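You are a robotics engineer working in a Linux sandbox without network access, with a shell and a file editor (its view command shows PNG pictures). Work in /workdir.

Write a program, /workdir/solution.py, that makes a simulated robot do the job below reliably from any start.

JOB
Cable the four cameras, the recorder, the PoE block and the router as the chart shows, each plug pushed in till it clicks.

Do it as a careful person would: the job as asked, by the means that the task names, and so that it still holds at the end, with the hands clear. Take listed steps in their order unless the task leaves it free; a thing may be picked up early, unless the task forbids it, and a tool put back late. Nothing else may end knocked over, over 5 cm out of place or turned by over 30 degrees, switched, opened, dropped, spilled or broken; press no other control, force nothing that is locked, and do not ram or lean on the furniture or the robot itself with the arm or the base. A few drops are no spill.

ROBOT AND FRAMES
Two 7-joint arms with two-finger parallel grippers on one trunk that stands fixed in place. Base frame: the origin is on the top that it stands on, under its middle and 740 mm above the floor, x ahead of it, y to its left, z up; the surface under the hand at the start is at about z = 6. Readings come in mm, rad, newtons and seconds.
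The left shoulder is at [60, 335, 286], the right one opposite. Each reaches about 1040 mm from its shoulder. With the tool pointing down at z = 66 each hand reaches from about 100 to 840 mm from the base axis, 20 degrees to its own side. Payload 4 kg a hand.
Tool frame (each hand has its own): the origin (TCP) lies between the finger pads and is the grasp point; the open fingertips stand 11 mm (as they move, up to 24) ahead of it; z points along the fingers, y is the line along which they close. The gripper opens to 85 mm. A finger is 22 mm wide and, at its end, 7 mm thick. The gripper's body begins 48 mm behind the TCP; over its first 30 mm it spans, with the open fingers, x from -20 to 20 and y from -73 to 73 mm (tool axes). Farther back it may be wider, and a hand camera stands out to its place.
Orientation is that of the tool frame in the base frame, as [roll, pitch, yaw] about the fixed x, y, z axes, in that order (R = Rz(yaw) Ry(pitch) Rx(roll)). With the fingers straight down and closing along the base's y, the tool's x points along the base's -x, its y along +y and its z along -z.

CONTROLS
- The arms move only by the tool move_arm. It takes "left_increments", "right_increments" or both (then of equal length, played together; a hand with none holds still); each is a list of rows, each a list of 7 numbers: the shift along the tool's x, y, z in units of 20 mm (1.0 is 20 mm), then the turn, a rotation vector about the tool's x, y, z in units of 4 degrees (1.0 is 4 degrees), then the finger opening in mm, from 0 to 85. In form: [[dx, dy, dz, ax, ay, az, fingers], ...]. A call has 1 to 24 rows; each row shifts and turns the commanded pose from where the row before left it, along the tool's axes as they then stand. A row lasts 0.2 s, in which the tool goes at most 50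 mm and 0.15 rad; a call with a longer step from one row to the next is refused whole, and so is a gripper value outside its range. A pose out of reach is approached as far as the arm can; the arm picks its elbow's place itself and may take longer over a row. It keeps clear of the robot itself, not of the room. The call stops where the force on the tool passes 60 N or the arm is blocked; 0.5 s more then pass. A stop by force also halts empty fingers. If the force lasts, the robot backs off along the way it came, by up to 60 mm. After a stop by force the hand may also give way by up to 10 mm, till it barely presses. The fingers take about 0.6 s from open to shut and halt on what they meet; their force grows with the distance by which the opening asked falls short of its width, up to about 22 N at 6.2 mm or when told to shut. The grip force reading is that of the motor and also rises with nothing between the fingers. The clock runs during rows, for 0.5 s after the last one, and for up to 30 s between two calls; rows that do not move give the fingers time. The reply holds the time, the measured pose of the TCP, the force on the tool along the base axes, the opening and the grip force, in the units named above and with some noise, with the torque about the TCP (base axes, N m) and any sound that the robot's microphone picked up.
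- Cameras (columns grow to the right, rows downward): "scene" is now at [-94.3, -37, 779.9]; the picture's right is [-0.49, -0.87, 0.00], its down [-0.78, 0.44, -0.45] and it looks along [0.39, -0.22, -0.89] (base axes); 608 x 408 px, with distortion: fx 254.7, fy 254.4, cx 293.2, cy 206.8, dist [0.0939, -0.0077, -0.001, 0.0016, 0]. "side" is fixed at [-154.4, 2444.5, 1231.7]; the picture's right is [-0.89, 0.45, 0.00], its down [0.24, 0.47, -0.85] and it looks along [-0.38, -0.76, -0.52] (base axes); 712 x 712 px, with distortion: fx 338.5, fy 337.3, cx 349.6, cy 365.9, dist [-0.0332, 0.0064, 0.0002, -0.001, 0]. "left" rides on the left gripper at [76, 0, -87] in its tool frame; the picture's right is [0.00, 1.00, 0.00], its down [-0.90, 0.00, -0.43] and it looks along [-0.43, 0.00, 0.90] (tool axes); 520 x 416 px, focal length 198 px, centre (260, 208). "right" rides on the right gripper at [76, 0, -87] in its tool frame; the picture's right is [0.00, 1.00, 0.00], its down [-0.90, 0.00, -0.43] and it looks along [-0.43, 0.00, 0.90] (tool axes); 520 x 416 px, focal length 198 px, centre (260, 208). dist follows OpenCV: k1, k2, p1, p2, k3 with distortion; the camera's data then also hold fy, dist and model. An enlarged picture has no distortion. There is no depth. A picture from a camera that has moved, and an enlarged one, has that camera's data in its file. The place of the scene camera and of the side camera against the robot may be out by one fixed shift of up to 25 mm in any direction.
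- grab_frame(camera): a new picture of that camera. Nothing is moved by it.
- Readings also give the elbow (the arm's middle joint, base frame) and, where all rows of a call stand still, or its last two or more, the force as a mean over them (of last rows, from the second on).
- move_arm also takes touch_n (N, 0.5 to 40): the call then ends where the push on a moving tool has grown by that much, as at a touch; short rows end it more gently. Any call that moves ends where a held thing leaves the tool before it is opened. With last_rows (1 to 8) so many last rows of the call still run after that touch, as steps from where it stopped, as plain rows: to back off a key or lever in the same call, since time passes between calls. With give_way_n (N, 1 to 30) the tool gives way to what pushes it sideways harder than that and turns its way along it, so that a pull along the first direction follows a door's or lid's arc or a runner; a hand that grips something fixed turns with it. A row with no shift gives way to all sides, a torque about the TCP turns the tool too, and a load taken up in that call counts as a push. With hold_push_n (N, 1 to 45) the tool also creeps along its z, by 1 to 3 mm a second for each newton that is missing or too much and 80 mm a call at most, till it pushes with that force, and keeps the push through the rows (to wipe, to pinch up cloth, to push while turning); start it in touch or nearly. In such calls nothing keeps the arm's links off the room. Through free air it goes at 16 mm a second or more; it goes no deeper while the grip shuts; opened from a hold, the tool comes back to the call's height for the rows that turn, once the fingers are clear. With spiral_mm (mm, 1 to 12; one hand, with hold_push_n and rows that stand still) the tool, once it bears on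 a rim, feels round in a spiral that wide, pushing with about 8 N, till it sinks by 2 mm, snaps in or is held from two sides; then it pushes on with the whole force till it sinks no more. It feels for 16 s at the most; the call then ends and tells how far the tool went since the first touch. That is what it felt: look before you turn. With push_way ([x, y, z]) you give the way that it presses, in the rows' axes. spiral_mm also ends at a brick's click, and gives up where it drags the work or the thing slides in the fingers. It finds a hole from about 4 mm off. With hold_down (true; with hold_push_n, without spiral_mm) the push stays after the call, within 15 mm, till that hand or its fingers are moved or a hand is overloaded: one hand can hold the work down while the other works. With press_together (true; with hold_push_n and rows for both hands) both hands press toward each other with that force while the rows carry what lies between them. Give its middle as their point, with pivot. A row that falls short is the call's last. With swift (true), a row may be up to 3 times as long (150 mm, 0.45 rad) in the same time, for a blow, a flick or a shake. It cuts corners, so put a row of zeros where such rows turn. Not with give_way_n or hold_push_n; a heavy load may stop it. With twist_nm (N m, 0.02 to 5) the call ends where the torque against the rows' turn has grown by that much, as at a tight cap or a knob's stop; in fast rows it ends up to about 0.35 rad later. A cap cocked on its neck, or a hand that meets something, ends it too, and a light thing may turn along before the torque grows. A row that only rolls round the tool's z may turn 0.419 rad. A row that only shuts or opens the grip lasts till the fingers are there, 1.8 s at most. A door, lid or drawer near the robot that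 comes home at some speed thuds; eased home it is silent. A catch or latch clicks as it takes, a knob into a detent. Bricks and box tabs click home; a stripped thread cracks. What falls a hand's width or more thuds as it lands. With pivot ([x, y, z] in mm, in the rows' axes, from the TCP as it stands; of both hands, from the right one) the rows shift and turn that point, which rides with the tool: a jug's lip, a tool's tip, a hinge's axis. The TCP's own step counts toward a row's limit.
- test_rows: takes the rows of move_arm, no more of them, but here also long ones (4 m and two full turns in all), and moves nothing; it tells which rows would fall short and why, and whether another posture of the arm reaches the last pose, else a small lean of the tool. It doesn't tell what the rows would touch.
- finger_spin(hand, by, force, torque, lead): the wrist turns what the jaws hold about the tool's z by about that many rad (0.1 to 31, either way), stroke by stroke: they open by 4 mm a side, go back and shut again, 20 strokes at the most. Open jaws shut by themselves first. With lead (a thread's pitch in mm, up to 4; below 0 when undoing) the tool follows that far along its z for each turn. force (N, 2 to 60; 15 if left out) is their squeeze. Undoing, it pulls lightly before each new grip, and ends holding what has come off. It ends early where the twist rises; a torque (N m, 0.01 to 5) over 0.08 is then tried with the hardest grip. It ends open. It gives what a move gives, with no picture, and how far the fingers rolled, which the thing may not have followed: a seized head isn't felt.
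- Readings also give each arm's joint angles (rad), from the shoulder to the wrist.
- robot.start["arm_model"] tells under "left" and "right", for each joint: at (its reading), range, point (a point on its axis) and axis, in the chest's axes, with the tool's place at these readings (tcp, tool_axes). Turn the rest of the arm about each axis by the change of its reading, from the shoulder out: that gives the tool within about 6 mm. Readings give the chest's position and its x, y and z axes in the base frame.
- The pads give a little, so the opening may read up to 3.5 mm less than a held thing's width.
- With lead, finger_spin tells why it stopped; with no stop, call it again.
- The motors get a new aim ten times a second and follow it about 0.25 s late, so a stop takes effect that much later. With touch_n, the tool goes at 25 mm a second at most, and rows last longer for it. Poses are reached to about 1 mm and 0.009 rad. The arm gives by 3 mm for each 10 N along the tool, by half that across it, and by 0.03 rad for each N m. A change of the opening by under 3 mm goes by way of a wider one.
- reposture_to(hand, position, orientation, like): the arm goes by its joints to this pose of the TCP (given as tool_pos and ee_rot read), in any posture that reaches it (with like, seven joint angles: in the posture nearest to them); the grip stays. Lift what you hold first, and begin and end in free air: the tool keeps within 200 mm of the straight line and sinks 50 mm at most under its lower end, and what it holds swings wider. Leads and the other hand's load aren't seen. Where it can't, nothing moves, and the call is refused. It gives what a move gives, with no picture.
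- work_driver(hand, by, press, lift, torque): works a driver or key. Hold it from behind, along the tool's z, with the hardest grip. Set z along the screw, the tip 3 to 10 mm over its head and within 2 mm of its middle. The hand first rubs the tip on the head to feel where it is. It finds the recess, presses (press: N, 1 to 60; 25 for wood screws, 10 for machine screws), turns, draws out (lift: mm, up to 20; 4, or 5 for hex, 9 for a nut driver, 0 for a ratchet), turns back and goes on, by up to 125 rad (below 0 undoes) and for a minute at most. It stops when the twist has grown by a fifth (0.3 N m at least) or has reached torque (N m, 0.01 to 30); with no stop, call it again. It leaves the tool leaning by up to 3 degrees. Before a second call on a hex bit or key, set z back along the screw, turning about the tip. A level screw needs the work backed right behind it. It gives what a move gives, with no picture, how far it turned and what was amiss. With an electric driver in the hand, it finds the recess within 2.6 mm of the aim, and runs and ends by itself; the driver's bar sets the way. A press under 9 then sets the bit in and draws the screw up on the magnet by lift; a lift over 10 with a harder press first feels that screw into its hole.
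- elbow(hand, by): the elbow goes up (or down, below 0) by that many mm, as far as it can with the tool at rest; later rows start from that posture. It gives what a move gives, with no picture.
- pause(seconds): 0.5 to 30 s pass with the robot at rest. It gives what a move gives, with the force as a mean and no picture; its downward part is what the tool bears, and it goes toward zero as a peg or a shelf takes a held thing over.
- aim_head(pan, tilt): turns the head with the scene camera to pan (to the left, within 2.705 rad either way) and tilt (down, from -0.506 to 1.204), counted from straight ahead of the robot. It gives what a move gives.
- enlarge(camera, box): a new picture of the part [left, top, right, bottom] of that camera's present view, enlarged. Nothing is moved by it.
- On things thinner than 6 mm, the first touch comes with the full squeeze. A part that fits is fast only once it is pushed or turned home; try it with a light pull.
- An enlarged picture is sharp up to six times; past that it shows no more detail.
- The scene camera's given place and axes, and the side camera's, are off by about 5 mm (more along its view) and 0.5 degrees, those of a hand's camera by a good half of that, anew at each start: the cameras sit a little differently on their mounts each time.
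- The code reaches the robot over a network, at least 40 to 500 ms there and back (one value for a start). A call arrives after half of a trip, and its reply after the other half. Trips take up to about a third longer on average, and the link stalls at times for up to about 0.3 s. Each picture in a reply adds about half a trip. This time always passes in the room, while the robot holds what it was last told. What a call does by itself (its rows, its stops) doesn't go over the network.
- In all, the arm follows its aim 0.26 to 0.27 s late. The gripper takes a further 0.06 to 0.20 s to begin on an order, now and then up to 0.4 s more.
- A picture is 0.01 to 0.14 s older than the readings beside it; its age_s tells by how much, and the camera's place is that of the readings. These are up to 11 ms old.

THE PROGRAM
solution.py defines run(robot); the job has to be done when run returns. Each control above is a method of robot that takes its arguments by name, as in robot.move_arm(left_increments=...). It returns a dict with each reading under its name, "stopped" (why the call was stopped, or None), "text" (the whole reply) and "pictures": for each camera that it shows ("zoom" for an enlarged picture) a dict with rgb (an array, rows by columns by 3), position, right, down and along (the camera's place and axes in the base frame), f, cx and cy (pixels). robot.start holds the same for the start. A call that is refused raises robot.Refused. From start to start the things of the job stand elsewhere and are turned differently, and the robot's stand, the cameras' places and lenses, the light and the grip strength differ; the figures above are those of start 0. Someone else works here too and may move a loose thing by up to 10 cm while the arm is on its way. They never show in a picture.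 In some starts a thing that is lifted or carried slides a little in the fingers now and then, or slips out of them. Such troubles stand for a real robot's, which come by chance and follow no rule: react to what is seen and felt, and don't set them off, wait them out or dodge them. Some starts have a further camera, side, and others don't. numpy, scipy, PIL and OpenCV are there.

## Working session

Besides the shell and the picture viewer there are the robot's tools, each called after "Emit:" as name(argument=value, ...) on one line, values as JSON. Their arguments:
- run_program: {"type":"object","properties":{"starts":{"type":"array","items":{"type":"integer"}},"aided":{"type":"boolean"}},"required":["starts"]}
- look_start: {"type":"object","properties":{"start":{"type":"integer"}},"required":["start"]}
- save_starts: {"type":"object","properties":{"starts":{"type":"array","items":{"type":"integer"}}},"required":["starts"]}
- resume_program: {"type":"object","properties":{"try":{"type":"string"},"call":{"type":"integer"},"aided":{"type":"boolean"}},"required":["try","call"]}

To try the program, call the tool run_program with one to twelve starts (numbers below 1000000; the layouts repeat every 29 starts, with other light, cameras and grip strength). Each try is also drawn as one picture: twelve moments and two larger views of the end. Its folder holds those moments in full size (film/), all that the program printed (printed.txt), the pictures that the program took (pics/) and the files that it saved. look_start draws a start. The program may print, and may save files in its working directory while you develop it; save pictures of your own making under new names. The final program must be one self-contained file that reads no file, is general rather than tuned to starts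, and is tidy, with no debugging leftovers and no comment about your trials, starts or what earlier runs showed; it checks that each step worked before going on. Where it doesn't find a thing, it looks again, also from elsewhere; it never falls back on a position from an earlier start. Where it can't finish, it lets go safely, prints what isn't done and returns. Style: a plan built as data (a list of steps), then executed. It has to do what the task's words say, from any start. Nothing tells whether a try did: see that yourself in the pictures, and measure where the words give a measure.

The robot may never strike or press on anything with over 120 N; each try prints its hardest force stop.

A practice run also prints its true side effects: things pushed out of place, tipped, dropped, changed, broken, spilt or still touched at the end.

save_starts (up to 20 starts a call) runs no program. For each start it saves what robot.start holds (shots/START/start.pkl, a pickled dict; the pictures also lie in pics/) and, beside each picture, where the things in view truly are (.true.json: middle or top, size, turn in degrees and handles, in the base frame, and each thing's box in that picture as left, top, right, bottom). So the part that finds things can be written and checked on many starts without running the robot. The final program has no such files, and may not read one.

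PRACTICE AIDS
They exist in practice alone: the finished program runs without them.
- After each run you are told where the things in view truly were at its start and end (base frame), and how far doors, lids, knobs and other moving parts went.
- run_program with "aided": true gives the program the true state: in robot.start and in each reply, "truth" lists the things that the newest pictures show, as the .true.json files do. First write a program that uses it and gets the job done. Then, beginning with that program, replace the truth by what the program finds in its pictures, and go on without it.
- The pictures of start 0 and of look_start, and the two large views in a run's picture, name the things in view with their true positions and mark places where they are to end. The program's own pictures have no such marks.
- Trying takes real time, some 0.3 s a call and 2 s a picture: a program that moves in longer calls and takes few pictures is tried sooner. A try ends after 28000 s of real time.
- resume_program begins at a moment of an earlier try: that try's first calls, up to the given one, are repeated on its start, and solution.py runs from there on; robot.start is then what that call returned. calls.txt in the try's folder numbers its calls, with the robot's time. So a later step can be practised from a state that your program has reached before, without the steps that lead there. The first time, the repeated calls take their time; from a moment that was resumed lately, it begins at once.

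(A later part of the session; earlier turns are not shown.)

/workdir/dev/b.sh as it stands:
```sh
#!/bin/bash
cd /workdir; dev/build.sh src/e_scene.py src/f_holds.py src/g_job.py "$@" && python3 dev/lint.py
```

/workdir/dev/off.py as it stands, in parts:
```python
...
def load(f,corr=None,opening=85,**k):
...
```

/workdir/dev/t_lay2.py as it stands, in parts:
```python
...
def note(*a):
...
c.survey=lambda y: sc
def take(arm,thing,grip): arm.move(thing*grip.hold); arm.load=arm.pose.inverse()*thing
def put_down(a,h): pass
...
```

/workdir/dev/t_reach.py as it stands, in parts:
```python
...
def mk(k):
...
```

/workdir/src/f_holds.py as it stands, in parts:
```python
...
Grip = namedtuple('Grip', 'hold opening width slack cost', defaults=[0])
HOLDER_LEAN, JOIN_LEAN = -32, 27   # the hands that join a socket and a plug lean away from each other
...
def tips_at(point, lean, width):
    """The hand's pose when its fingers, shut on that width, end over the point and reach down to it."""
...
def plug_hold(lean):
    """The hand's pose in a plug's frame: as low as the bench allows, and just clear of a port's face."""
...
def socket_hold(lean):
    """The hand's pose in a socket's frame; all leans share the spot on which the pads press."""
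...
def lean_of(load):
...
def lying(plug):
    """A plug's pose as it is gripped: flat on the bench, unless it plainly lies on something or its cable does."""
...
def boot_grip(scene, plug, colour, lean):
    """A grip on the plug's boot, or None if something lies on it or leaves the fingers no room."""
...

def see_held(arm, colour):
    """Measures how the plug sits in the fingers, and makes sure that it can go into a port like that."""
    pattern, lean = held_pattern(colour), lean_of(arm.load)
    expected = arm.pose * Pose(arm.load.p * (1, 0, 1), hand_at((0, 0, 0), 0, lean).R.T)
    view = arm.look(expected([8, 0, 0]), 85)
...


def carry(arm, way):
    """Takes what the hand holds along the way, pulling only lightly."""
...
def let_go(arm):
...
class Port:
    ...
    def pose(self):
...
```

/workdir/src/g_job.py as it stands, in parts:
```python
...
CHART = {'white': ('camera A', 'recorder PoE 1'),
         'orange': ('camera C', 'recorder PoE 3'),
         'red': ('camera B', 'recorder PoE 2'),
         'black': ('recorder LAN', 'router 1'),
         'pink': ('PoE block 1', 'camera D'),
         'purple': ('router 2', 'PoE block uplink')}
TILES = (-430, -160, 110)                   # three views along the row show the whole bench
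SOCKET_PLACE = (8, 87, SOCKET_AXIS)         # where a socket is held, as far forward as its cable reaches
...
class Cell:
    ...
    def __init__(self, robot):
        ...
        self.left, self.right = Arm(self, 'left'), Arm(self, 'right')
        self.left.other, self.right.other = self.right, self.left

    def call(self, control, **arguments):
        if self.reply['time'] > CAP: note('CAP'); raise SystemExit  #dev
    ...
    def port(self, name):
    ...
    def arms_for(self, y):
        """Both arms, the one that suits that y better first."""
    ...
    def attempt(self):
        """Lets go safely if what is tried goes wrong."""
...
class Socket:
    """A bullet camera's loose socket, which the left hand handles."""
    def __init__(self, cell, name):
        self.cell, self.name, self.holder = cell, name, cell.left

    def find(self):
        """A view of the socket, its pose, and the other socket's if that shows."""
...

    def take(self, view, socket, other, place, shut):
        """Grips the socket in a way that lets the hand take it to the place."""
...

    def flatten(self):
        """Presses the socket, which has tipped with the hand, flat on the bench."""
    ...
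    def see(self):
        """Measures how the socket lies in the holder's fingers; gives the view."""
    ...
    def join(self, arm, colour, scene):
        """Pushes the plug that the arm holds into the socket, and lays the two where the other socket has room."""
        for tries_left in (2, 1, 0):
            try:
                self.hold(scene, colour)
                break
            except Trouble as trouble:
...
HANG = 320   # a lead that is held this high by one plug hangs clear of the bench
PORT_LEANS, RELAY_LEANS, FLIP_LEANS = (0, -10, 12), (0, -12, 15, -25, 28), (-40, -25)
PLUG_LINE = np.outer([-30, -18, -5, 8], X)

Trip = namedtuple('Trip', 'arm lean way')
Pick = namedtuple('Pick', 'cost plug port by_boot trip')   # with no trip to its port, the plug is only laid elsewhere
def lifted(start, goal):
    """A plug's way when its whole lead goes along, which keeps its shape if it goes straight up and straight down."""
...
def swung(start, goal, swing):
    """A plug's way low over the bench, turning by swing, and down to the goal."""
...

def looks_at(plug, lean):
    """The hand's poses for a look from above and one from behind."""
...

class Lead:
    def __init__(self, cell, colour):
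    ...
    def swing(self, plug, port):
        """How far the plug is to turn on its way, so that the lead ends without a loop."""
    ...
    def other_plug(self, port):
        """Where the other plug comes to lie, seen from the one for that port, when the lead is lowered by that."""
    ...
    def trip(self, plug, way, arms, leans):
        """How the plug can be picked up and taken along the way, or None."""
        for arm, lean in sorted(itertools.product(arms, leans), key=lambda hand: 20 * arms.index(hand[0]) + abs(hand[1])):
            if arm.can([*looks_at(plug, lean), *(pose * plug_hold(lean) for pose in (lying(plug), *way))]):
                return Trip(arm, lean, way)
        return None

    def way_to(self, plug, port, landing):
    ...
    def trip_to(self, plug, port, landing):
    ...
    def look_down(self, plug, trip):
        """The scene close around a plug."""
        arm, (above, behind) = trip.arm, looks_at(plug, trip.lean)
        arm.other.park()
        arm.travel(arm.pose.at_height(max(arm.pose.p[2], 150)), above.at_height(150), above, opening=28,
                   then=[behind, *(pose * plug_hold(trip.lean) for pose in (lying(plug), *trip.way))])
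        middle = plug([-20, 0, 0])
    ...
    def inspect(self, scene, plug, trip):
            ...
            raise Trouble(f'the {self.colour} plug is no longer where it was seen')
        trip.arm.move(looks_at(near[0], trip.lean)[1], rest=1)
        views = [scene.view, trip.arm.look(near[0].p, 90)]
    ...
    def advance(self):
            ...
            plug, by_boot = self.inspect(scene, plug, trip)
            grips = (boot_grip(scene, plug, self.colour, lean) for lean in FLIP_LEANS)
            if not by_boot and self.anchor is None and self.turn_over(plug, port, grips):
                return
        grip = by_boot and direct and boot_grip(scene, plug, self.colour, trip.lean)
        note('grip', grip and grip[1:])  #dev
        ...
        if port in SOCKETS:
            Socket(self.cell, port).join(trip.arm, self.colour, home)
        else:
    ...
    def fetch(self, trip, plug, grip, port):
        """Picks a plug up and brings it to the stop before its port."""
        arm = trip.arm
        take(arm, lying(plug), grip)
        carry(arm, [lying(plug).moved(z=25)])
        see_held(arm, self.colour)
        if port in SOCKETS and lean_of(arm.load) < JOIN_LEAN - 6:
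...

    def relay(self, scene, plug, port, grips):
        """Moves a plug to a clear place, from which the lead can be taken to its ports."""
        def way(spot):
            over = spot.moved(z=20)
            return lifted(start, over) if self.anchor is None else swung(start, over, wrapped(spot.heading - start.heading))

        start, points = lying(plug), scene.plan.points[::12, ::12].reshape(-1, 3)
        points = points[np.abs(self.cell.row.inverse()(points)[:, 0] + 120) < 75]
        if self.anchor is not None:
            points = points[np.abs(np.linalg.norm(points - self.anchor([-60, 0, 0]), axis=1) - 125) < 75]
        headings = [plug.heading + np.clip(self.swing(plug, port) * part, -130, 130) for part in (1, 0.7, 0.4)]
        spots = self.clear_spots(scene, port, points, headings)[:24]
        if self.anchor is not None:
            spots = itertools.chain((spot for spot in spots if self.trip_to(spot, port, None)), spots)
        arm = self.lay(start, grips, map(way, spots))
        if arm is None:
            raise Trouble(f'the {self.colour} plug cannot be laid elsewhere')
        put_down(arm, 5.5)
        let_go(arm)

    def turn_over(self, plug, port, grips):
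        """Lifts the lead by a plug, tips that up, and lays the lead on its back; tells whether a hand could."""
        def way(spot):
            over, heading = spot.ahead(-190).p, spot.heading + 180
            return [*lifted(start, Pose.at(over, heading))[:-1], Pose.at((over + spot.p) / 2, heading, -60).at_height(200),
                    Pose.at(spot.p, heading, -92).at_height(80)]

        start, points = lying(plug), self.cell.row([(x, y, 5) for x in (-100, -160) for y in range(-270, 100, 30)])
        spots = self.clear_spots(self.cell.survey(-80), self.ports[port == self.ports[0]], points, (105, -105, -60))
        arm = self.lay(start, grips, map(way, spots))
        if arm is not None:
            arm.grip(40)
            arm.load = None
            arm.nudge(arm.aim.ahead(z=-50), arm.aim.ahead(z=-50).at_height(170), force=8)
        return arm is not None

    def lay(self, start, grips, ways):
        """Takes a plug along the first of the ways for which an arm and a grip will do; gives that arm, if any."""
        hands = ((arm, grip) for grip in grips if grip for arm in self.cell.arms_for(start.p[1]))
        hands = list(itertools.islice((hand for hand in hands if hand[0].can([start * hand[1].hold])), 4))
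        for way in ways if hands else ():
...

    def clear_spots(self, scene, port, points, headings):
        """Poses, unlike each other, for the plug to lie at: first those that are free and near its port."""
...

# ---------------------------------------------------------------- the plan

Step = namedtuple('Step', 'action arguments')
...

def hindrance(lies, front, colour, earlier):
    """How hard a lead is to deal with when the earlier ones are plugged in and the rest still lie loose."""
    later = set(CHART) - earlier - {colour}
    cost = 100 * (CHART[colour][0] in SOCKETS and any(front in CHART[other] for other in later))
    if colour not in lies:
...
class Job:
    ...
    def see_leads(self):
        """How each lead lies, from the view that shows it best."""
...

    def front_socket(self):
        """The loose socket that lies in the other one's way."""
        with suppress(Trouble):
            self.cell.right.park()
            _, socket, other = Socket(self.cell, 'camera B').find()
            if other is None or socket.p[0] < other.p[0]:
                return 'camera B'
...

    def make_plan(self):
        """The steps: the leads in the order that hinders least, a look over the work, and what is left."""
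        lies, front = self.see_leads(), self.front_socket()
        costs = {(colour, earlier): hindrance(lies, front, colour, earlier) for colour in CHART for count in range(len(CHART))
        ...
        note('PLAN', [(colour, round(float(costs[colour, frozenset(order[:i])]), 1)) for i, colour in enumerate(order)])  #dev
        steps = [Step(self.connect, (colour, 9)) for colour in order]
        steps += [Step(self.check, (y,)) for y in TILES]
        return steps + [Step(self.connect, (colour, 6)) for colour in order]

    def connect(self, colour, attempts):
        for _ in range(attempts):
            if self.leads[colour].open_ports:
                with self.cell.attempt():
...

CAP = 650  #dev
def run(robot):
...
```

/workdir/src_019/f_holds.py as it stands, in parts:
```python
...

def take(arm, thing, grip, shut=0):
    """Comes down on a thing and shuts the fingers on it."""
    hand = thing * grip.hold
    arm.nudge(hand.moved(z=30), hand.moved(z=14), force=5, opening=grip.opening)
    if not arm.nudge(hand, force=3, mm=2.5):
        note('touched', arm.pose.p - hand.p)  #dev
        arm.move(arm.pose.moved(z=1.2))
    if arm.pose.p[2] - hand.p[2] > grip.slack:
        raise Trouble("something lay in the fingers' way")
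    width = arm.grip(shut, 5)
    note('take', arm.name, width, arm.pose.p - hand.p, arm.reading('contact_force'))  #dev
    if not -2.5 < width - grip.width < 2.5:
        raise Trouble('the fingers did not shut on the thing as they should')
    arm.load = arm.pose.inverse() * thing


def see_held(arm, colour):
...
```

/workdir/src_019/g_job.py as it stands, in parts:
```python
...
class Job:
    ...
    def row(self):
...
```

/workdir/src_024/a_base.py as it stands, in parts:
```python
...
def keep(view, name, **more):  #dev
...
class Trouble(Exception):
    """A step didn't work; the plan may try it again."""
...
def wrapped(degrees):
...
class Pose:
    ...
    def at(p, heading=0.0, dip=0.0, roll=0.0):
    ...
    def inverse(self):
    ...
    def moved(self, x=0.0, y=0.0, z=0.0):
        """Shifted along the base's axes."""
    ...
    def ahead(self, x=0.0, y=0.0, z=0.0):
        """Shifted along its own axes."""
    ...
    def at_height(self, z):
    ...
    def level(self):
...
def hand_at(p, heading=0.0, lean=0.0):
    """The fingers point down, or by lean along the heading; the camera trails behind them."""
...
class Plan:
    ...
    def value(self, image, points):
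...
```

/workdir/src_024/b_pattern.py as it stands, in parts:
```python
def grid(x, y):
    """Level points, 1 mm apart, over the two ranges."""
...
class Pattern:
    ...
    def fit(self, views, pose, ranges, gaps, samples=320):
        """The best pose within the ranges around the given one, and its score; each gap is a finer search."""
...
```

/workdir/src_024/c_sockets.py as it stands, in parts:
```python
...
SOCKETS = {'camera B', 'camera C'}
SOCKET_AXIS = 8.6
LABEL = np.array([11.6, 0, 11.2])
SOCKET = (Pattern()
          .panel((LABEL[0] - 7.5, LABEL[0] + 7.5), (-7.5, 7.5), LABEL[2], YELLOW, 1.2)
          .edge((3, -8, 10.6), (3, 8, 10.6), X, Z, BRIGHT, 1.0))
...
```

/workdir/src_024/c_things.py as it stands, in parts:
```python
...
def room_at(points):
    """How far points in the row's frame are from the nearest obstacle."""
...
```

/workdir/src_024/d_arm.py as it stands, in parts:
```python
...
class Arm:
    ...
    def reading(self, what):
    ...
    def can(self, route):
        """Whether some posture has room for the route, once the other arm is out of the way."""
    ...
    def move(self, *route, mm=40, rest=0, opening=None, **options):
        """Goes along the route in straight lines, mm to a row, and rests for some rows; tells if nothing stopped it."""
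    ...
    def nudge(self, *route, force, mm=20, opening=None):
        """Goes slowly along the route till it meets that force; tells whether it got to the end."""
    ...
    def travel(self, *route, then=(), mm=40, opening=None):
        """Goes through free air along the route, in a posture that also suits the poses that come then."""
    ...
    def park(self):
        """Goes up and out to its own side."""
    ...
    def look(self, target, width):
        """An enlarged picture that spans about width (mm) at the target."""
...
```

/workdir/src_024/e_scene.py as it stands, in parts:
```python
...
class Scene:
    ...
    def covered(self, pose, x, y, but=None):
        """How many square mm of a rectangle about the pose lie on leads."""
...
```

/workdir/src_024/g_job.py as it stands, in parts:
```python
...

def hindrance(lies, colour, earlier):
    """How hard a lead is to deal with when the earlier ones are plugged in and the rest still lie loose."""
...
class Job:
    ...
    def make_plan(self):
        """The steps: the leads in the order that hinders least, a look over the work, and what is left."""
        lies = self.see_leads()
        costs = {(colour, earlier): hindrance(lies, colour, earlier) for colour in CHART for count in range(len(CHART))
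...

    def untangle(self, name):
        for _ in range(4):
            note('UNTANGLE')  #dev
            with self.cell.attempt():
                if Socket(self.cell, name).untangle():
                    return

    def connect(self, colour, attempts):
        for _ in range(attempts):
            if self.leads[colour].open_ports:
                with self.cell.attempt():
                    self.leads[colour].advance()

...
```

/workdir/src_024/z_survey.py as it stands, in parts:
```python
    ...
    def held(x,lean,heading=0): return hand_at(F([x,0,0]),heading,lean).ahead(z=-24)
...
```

```bash
cd /workdir; python3 - <<'E'
def sub(path, old, new, n=1):
    s=open(path).read(); assert s.count(old)==n, (s.count(old), old[:50]); open(path,'w').write(s.replace(old,new))
def cut(path, a, b, new=''):
    s=open(path).read(); i=s.index(a); j=s.index(b,i); open(path,'w').write(s[:i]+new+s[j:])
f='src/f_holds.py'; g='src/g_job.py'
# take without along
cut(f,'def take(arm','def see_held','''def take(arm, thing, grip, shut=0):
    """Comes down on a thing and shuts the fingers on it."""
    hand = thing * grip.hold
    if not (arm.nudge(hand.moved(z=30), hand.moved(z=14), force=5, opening=grip.opening) and arm.nudge(hand, force=3, mm=2.5)):
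        note('touched', arm.pose.p - hand.p)  #dev
        arm.move(arm.pose.moved(z=1.2))
    if arm.pose.p[2] - hand.p[2] > grip.slack:
        raise Trouble("something lay in the fingers' way")
    width = arm.grip(shut, 5)
    note('take', arm.name, width, arm.pose.p - hand.p, arm.reading('contact_force'))  #dev
    if not -2.5 < width - grip.width < 2.5:
        raise Trouble('the fingers did not shut on the thing as they should')
    arm.load = arm.pose.inverse() * thing


''')
cut(g,'    def take(self, view','    def flatten(self)','''    def route(self, socket, lean):
        """The hand's way to the socket, and with that to where it is held."""
        hand, place = socket * socket_hold(lean), self.cell.row * Pose(SOCKET_PLACE)
        return [hand.ahead(z=-140), hand.ahead(z=-50), hand, hand.moved(z=30), place.moved(z=30) * socket_hold(lean),
                place * socket_hold(lean), place * socket_hold(HOLDER_LEAN + 6)]

    def lean_for(self, socket):
        """A lean at which the hand has room to take the socket, or None."""
        to_row = self.cell.row.inverse()
        if room_at(to_row(socket([(x, y, 15) for x in (3, 25) for y in (-27, 27)]))).min() < 1:
            return None
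        leans = (20, 28, 10) if to_row(socket.p)[0] > 125 else (10, 0, 20)
        return next((lean for lean in leans if self.holder.can(self.route(socket, lean))), None)

    def clearance(self, place, other):
        """How far the other socket, with any plug in it, is from a socket at that place."""
        taken = other(grid((-45 if self.cell.seated & SOCKETS else 0, 50), (0, 1)))
        return np.linalg.norm(place(grid((-20, 30), (0, 1)))[:, None] - taken, axis=2).min()

    def places(self):
        return [self.cell.row * Pose((SOCKET_PLACE[0], y, SOCKET_AXIS)) for y in (70, 87, 102)[::1 if self.name == 'camera C' else -1]]

    def hinders(self, other, socket):
        """Whether the other socket lies where the fingers come down, or on all the places to hold this one at."""
        body = np.abs(socket.inverse()(other(grid((0, 32), (-11, 12)))) - 14 * X)
        return (((body[:, 0] < 13) & (np.abs(body[:, 1] - 18.5) < 4.5)).sum() > 8
                or max(self.clearance(place, other) for place in self.places()) < 26)

    def slide(self, socket, x, y):
        """Slides a socket under the shut fingers' tips towards that spot of the row."""
        arm, spot = self.holder, self.cell.row.inverse()(socket.p)
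        lean = 25 * (spot[0] > 100)
        top = tips_at(socket(LABEL + 2 * X) + lean / 3 * X, lean, 0)
        way = self.cell.row.R @ np.clip((x, y, spot[2]) - spot, -45, 45)
        arm.travel(top.ahead(z=-110), top.ahead(z=-40), then=[top, top.moved(*way)], opening=0)
        arm.nudge(top.moved(z=12), force=4)
        arm.nudge(top.moved(z=-4), force=3, mm=2.5)
        note('SLIDE', spot, way, arm.pose.p - top.p)  #dev
        arm.move(arm.aim.moved(*way), mm=3, hold_push_n=4, push_way=(-top.R[2]).tolist())
        note('slid', arm.pose.p - top.p, arm.reading('contact_force'))  #dev
        arm.nudge(arm.pose.ahead(z=-40), force=8)

    def make_room(self, alone=False):
        """Finds the socket, sliding it or the other one till the hand can take it; gives what find does, and the lean."""
        for slides_left in range(4, -1, -1):
            view, socket, other = self.find()
            lean, to_row = self.lean_for(socket), self.cell.row.inverse()
            x, y, _ = to_row(socket.p)
            if lean is None and slides_left:
                self.slide(socket, max(10, min(x - 15, 70)), 87 + np.clip(87 - y, -12, 12))
            elif lean is None:
                raise Trouble(f'the hand has no room at the socket of {self.name}')
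            elif slides_left and not alone and other is not None and self.hinders(other, socket):
                self.slide(other, to_row(other.p)[0], 38 if other.p[1] < socket.p[1] else 145)
            else:
                break
        return view, socket, other, lean

    def take(self, view, socket, lean, shut):
        """Grips the socket after a closer look; gives its pose."""
        arm, route = self.holder, self.route(socket, lean)
        arm.travel(route[0], then=route[1:], opening=34)
        if not arm.nudge(route[1], force=5):
            raise Trouble(f'the way to the socket of {self.name} is blocked')
        views = [view, arm.look(socket(LABEL), 90)]
        keep(views[1], 'socket')  #dev
        socket, score = SOCKET.fit(views, socket, (6, 4, 8, 15, 15, 10), (1.5, 0.8))
        note('socket near', self.cell.row.inverse() * socket, score, 'lean', lean)  #dev
        if score < 0.4:
            raise Trouble(f'the socket of {self.name} is no longer where it was seen')
        socket = socket.level().at_height(socket.p[2] if socket.p[2] > SOCKET_AXIS + 2 else SOCKET_AXIS)
        take(arm, socket, Grip(socket_hold(lean), 30, 21, 3), shut)
        arm.load = Pose(arm.load.p * (1, 0, 1), socket_hold(lean).R.T)
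        return socket

    def draw_to(self, goal, force):
        """Draws the held socket to the goal, giving its cable slack where that catches; tells whether it got there."""
        for _ in range(3):
            if self.holder.nudge(goal * self.holder.load.inverse(), force=force):
                return True
            self.holder.nudge(self.holder.pose.moved(x=20), force=10)
        return False

    def untangle(self):
        """Works the socket off any cables that lie across its opening."""
        self.cell.right.park()
        view, socket, other, lean = self.make_room(alone=True)
        if self.caught or other is not None and np.linalg.norm(other(45 * X) - socket.p) < 25:
            self.caught, row = True, self.cell.row
            socket = self.take(view, socket, lean, shut=0)
            carry(self.holder, [socket.moved(z=10)])
            up = self.draw_to(row * Pose.at((82, 66, 88), dip=20), force=17)
            keep(self.holder.look(self.holder.pose.p, 200), 'raised')  #dev
            self.caught = not self.draw_to(row * Pose((8, 62, 30)), force=17)
            note('PULLED', up, not self.caught)  #dev
            keep(self.holder.look(self.holder.pose.p, 200), 'parted')  #dev
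            put_down(self.holder, SOCKET_AXIS)
            let_go(self.holder)

    def hold(self, scene, colour):
        """Holds the socket on the bench, facing forward, with the hand leaning out of the plug's way."""
        def crowding(place):
            leads = scene.covered(place, (-45, 30), (-17, 18), but=colour) / 10
            return leads - (0 if other is None else min(32, self.clearance(place, other)))

        arm = self.holder
        view, socket, other, lean = self.make_room()
        socket = self.take(view, socket, lean, shut=17.5)   # loosely, so that it can swivel in the fingers
        carry(arm, [socket.moved(z=35)])
        for place in sorted(self.places(), key=crowding):
            if not self.draw_to(place.moved(z=30), force=7):
                self.caught = True
                raise Trouble(f'the cable of {self.name} is caught')
            height = put_down(arm, SOCKET_AXIS)
            note('landed', self.cell.row.inverse() * arm.pose * arm.load, arm.reading('contact_force'))  #dev
            if height < SOCKET_AXIS + 3:
                break
            arm.nudge(arm.aim.moved(z=25), force=8)
        else:
            raise Trouble(f'the socket of {self.name} found no flat place')
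        socket = arm.aim * arm.load
        leans = np.linspace(lean_of(arm.load), HOLDER_LEAN, 7)[1:]
        if not arm.nudge(*(socket * socket_hold(lean) for lean in leans), force=12, mm=12):
            raise Trouble(f'the hand could not lean over the socket of {self.name}')
        self.flatten()
        note('pressed', socket.inverse() * arm.pose * socket_hold(HOLDER_LEAN).inverse(), arm.reading('contact_force'))  #dev
        arm.load = arm.pose.inverse() * socket.at_height(SOCKET_AXIS)
        arm.grip(0)
        self.see()

''')
sub(g,'''        self.cell, self.name, self.holder = cell, name, cell.left
''','''        self.cell, self.name, self.holder = cell, name, cell.left
        self.caught = False   # whether a cable is known to hold it back
''')
sub(g,'''        self.left.other, self.right.other = self.right, self.left
''','''        self.left.other, self.right.other = self.right, self.left
        self.sockets = {name: Socket(self, name) for name in SOCKETS}
''')
sub(g,"Socket(self.cell, port).join(","self.cell.sockets[port].join(")
sub(g,'''        for tries_left in (2, 1, 0):
            try:
                self.hold(scene, colour)
''','''        for tries_left in (3, 2, 1, 0):
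            try:
                if self.caught:
                    self.untangle()
                self.hold(scene, colour)
''')
sub(g,'''        self.cell.right.park()
        view, socket, other, lean = self.make_room(alone=True)
''','''        view, socket, other, lean = self.make_room(alone=True)
''')
cut(g,'    def front_socket(self)','    def make_plan')
sub(g,"lies, front = self.see_leads(), self.front_socket()","lies = self.see_leads()")
sub(g,"hindrance(lies, front, colour, earlier)","hindrance(lies, colour, earlier)",2)
sub(g,"cost = 100 * (CHART[colour][0] in SOCKETS and any(front in CHART[other] for other in later))","cost = 100 * (colour == 'red' and 'orange' in later)   # camera C's socket may lie on camera B's cable")
sub(g,'''        steps = [Step(self.connect, (colour, 9)) for colour in order]
        steps += [Step(self.check, (y,)) for y in TILES]
        return steps + [Step(self.connect, (colour, 6)) for colour in order]
''','''        connecting = [Step(self.connect, (colour,)) for colour in order]
        checking = [Step(self.check, (y,)) for y in TILES]
        return [Step(self.untangle, ('camera C',)), *connecting, *connecting, *checking, *connecting, *connecting]
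''')
sub(g,'''    def connect(self, colour, attempts):
        for _ in range(attempts):
''','''    def untangle(self, name):
        socket = self.cell.sockets[name]
        for _ in range(5):
            with self.cell.attempt():
                self.cell.right.park()
                socket.untangle()
                if not socket.caught:
                    return

    def connect(self, colour):
        for _ in range(6):
''')
# no flip
cut(g,'    def turn_over(self','    def clear_spots(self')
sub(g,'''            grips = (boot_grip(scene, plug, self.colour, lean) for lean in FLIP_LEANS)
            if not by_boot and self.anchor is None and self.turn_over(plug, port, grips):
                return
''','')
sub(g,"PORT_LEANS, RELAY_LEANS, FLIP_LEANS = (0, -10, 12), (0, -12, 15, -25, 28), (-40, -25)","PORT_LEANS, RELAY_LEANS = (0, -10, 12), (0, -12, 15, -25, 28, -38)")
cut(g,'    def relay(self','# ---------------------------------------------------------------- the plan','''    def relay(self, scene, plug, port, grips):
        """Moves a plug to a clear place, from which the lead can be taken to its ports."""
        start = lying(plug)
        hands = ((arm, grip) for grip in grips if grip for arm in self.cell.arms_for(start.p[1]))
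        hands = list(itertools.islice(((arm, grip) for arm, grip in hands if arm.can([start * grip.hold])), 4))
        spots = self.clear_spots(scene, plug, port) if hands else []
        if self.anchor is not None:
            spots = itertools.chain((spot for spot in spots if self.trip_to(spot, port, None)), spots)
        for spot, (arm, grip) in ((spot, hand) for spot in spots for hand in hands):
            over = spot.moved(z=20)
            way = lifted(start, over) if self.anchor is None else swung(start, over, wrapped(spot.heading - start.heading))
            route = [pose * grip.hold for pose in (start.moved(z=45), start, *way, spot)]
            if arm.can(route):
                break
        else:
            raise Trouble(f'the {self.colour} plug cannot be laid elsewhere')
        note('RELAY', arm.name, grip.opening, grip.width, lean_of(grip.hold.inverse()), 'to', self.cell.row.inverse() * spot)  #dev
        arm.other.park()
        arm.travel(arm.pose.at_height(max(arm.pose.p[2], 110)), route[0].at_height(110), route[0], then=route[1:])
        take(arm, start, grip)
        self.last_seen = self.cell.row.inverse()(spot.p)[1]
        carry(arm, way)
        put_down(arm, 5.5)
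        let_go(arm)

    def clear_spots(self, scene, plug, port):
        """Poses at which the plug would lie free, the best for its way to the port first."""
        room, goal, anchor = scene.room(but=self.colour), self.cell.port(port).ahead(-75), self.anchor
        points = scene.plan.points[::12, ::12].reshape(-1, 3)
        points = points[np.abs(self.cell.row.inverse()(points)[:, 0] + 120) < 75]
        if anchor is not None:
            points = points[np.abs(np.linalg.norm(points - anchor([-60, 0, 0]), axis=1) - 125) < 75]
        line = PLUG_LINE if anchor is not None else np.vstack([PLUG_LINE, self.other_plug(port)(PLUG_LINE)])
        spots, chosen = [], []
        for part in (1, 0.7, 0.4):
            facing = Pose.at((0, 0, 0), plug.heading + np.clip(self.swing(plug, port) * part, -130, 130))
            clear = scene.plan.value(room, points[:, None] + facing(line)).min(1)
            worth = np.minimum(clear, 28) - np.linalg.norm(points - goal.p, axis=1) / 12 + 4 * part
            spots += [(value, facing.moved(*point)) for value, point in zip(worth, points)]
        for _, spot in sorted(spots, key=lambda entry: -entry[0]):
            if len(chosen) < 24 and all(np.linalg.norm(spot.p - other.p) + abs(wrapped(spot.heading - other.heading)) > 45
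                                        for other in chosen):
                chosen.append(spot)
        return chosen


''')
# alternative look
sub(g,"Trip = namedtuple('Trip', 'arm lean way')","Trip = namedtuple('Trip', 'arm lean lookout way')")
cut(g,'def looks_at(plug','class Lead','''def lookouts(plug, lean):
    """The hand's poses for a look down on a plug, the better one first."""
    return [hand_at(plug.level()([55, 0, 0]), plug.heading, min(lean, 0)).at_height(128), poised(plug, lean).at_height(128)]


def poised(plug, lean):
    """The hand's pose before it comes down on a plug, from which it sees that from behind."""
    return (plug.level() * plug_hold(lean)).moved(z=45)


''')
sub(g,'''        for arm, lean in sorted(itertools.product(arms, leans), key=lambda hand: 20 * arms.index(hand[0]) + abs(hand[1])):
            if arm.can([*looks_at(plug, lean), *(pose * plug_hold(lean) for pose in (lying(plug), *way))]):
                return Trip(arm, lean, way)
        return None
''','''        hands = sorted(itertools.product(arms, leans), key=lambda hand: 20 * arms.index(hand[0]) + abs(hand[1]))
        for rank, (arm, lean) in itertools.product((0, 1), hands):
            lookout = lookouts(plug, lean)[rank]
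            if arm.can([lookout, poised(plug, lean), *(pose * plug_hold(lean) for pose in (lying(plug), *way))]):
                return Trip(arm, lean, lookout, way)
        return None
''')
sub(g,'''        arm, (above, behind) = trip.arm, looks_at(plug, trip.lean)
        arm.other.park()
        arm.travel(arm.pose.at_height(max(arm.pose.p[2], 150)), above.at_height(150), above, opening=28,
                   then=[behind, *(pose''','''        arm = trip.arm
        arm.other.park()
        arm.travel(arm.pose.at_height(max(arm.pose.p[2], 150)), trip.lookout.at_height(150), trip.lookout, opening=28,
                   then=[poised(plug, trip.lean), *(pose''')
sub(g,"looks_at(near[0], trip.lean)[1]","poised(near[0], trip.lean)")
sub(g,"CAP = 650  #dev","CAP = 1900  #dev")
E
dev/b.sh; sed -i 's/^    print(col,row.inverse()\*p, lead.turn_over.*/    pass/' dev/t_lay2.py; python3 dev/t_lay2.py; cat > dev/t_b.py <<'E'
__name__='x'
exec(open('/workdir/dev/t_reach.py').read())
for k in(4,13,17,19,6):
    j=mk(k); c=j.cell; s=c.sockets['camera C']; a=c.left; out=''
    for p in((147,90,6),(141,88,11),(146,87,10),(103,83,0),(112,80,5),(26,55,5),(-3,63,0),(14,131,-7),(35,107,-4),(55,109,2),(27,141,-23),(142,88,77),(113,55,68),(61,43,27)):
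        so=c.row*Pose.at((p[0],p[1],SOCKET_AXIS),p[2]); l=s.lean_for(so)
        lean=25*(p[0]>100); top=tips_at(so(LABEL+2*X)+lean/3*X,lean,0)
        out+=f' {l}/{int(a.can([top.ahead(z=-110),top,top.moved(x=-30)]))}'
        if p[0]>140 and l is not None:
            out+='/%d'%a.can([so*socket_hold(l),*(q*socket_hold(l) for q in(c.row * Pose.at((82, 66, 88), dip=20),c.row * Pose((8, 62, 30)),c.row * Pose((8, 62, 9))))])
    print(k,out)
E
python3 dev/t_b.py
```

```text
undefined set()
unused defs set()
unknown self/arm attrs set()
unused globals set()
RELAY right 28 13 0.0 to <-115.7 22.0 5.8 | -0.0 -0.0 0.0>
1.3764533996582031
RELAY left 19 13 0.0 to <-103.9 -98.0 5.8 | -0.0 -0.0 0.0>
2.4823567867279053
RELAY right 28 13 -12.0 to <-140.2 -326.0 5.8 | -0.0 -0.0 0.0>
1.5993907451629639
RELAY right 28 13 0.0 to <-140.1 -218.0 5.8 | -0.0 -0.0 0.0>
   reposture right [ 0.16  0.79 -1.2   1.85  0.83  1.11  1.31] 2 34.89673850045195
2.321843147277832
4  20/1/1 20/1/1 20/1/1 10/1 10/1 10/1 10/1 10/1 10/1 10/1 None/1 None/1 10/1 None/1
13  20/1/1 20/1/1 20/1/1 10/1 10/1 10/1 10/1 10/1 10/1 10/1 None/1 None/1 10/1 None/1
17  20/1/1 20/1/1 20/1/1 10/1 10/1 10/1 10/1 10/1 10/1 10/1 None/1 None/1 10/1 None/1
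19  20/1/1 20/1/1 20/1/1 10/1 10/1 10/1 10/1 10/1 10/1 10/1 None/1 None/1 10/1 None/1
6  20/1/1 20/1/1 20/1/1 10/1 10/1 10/1 10/1 10/1 10/1 10/1 None/1 None/1 10/1 None/1
```

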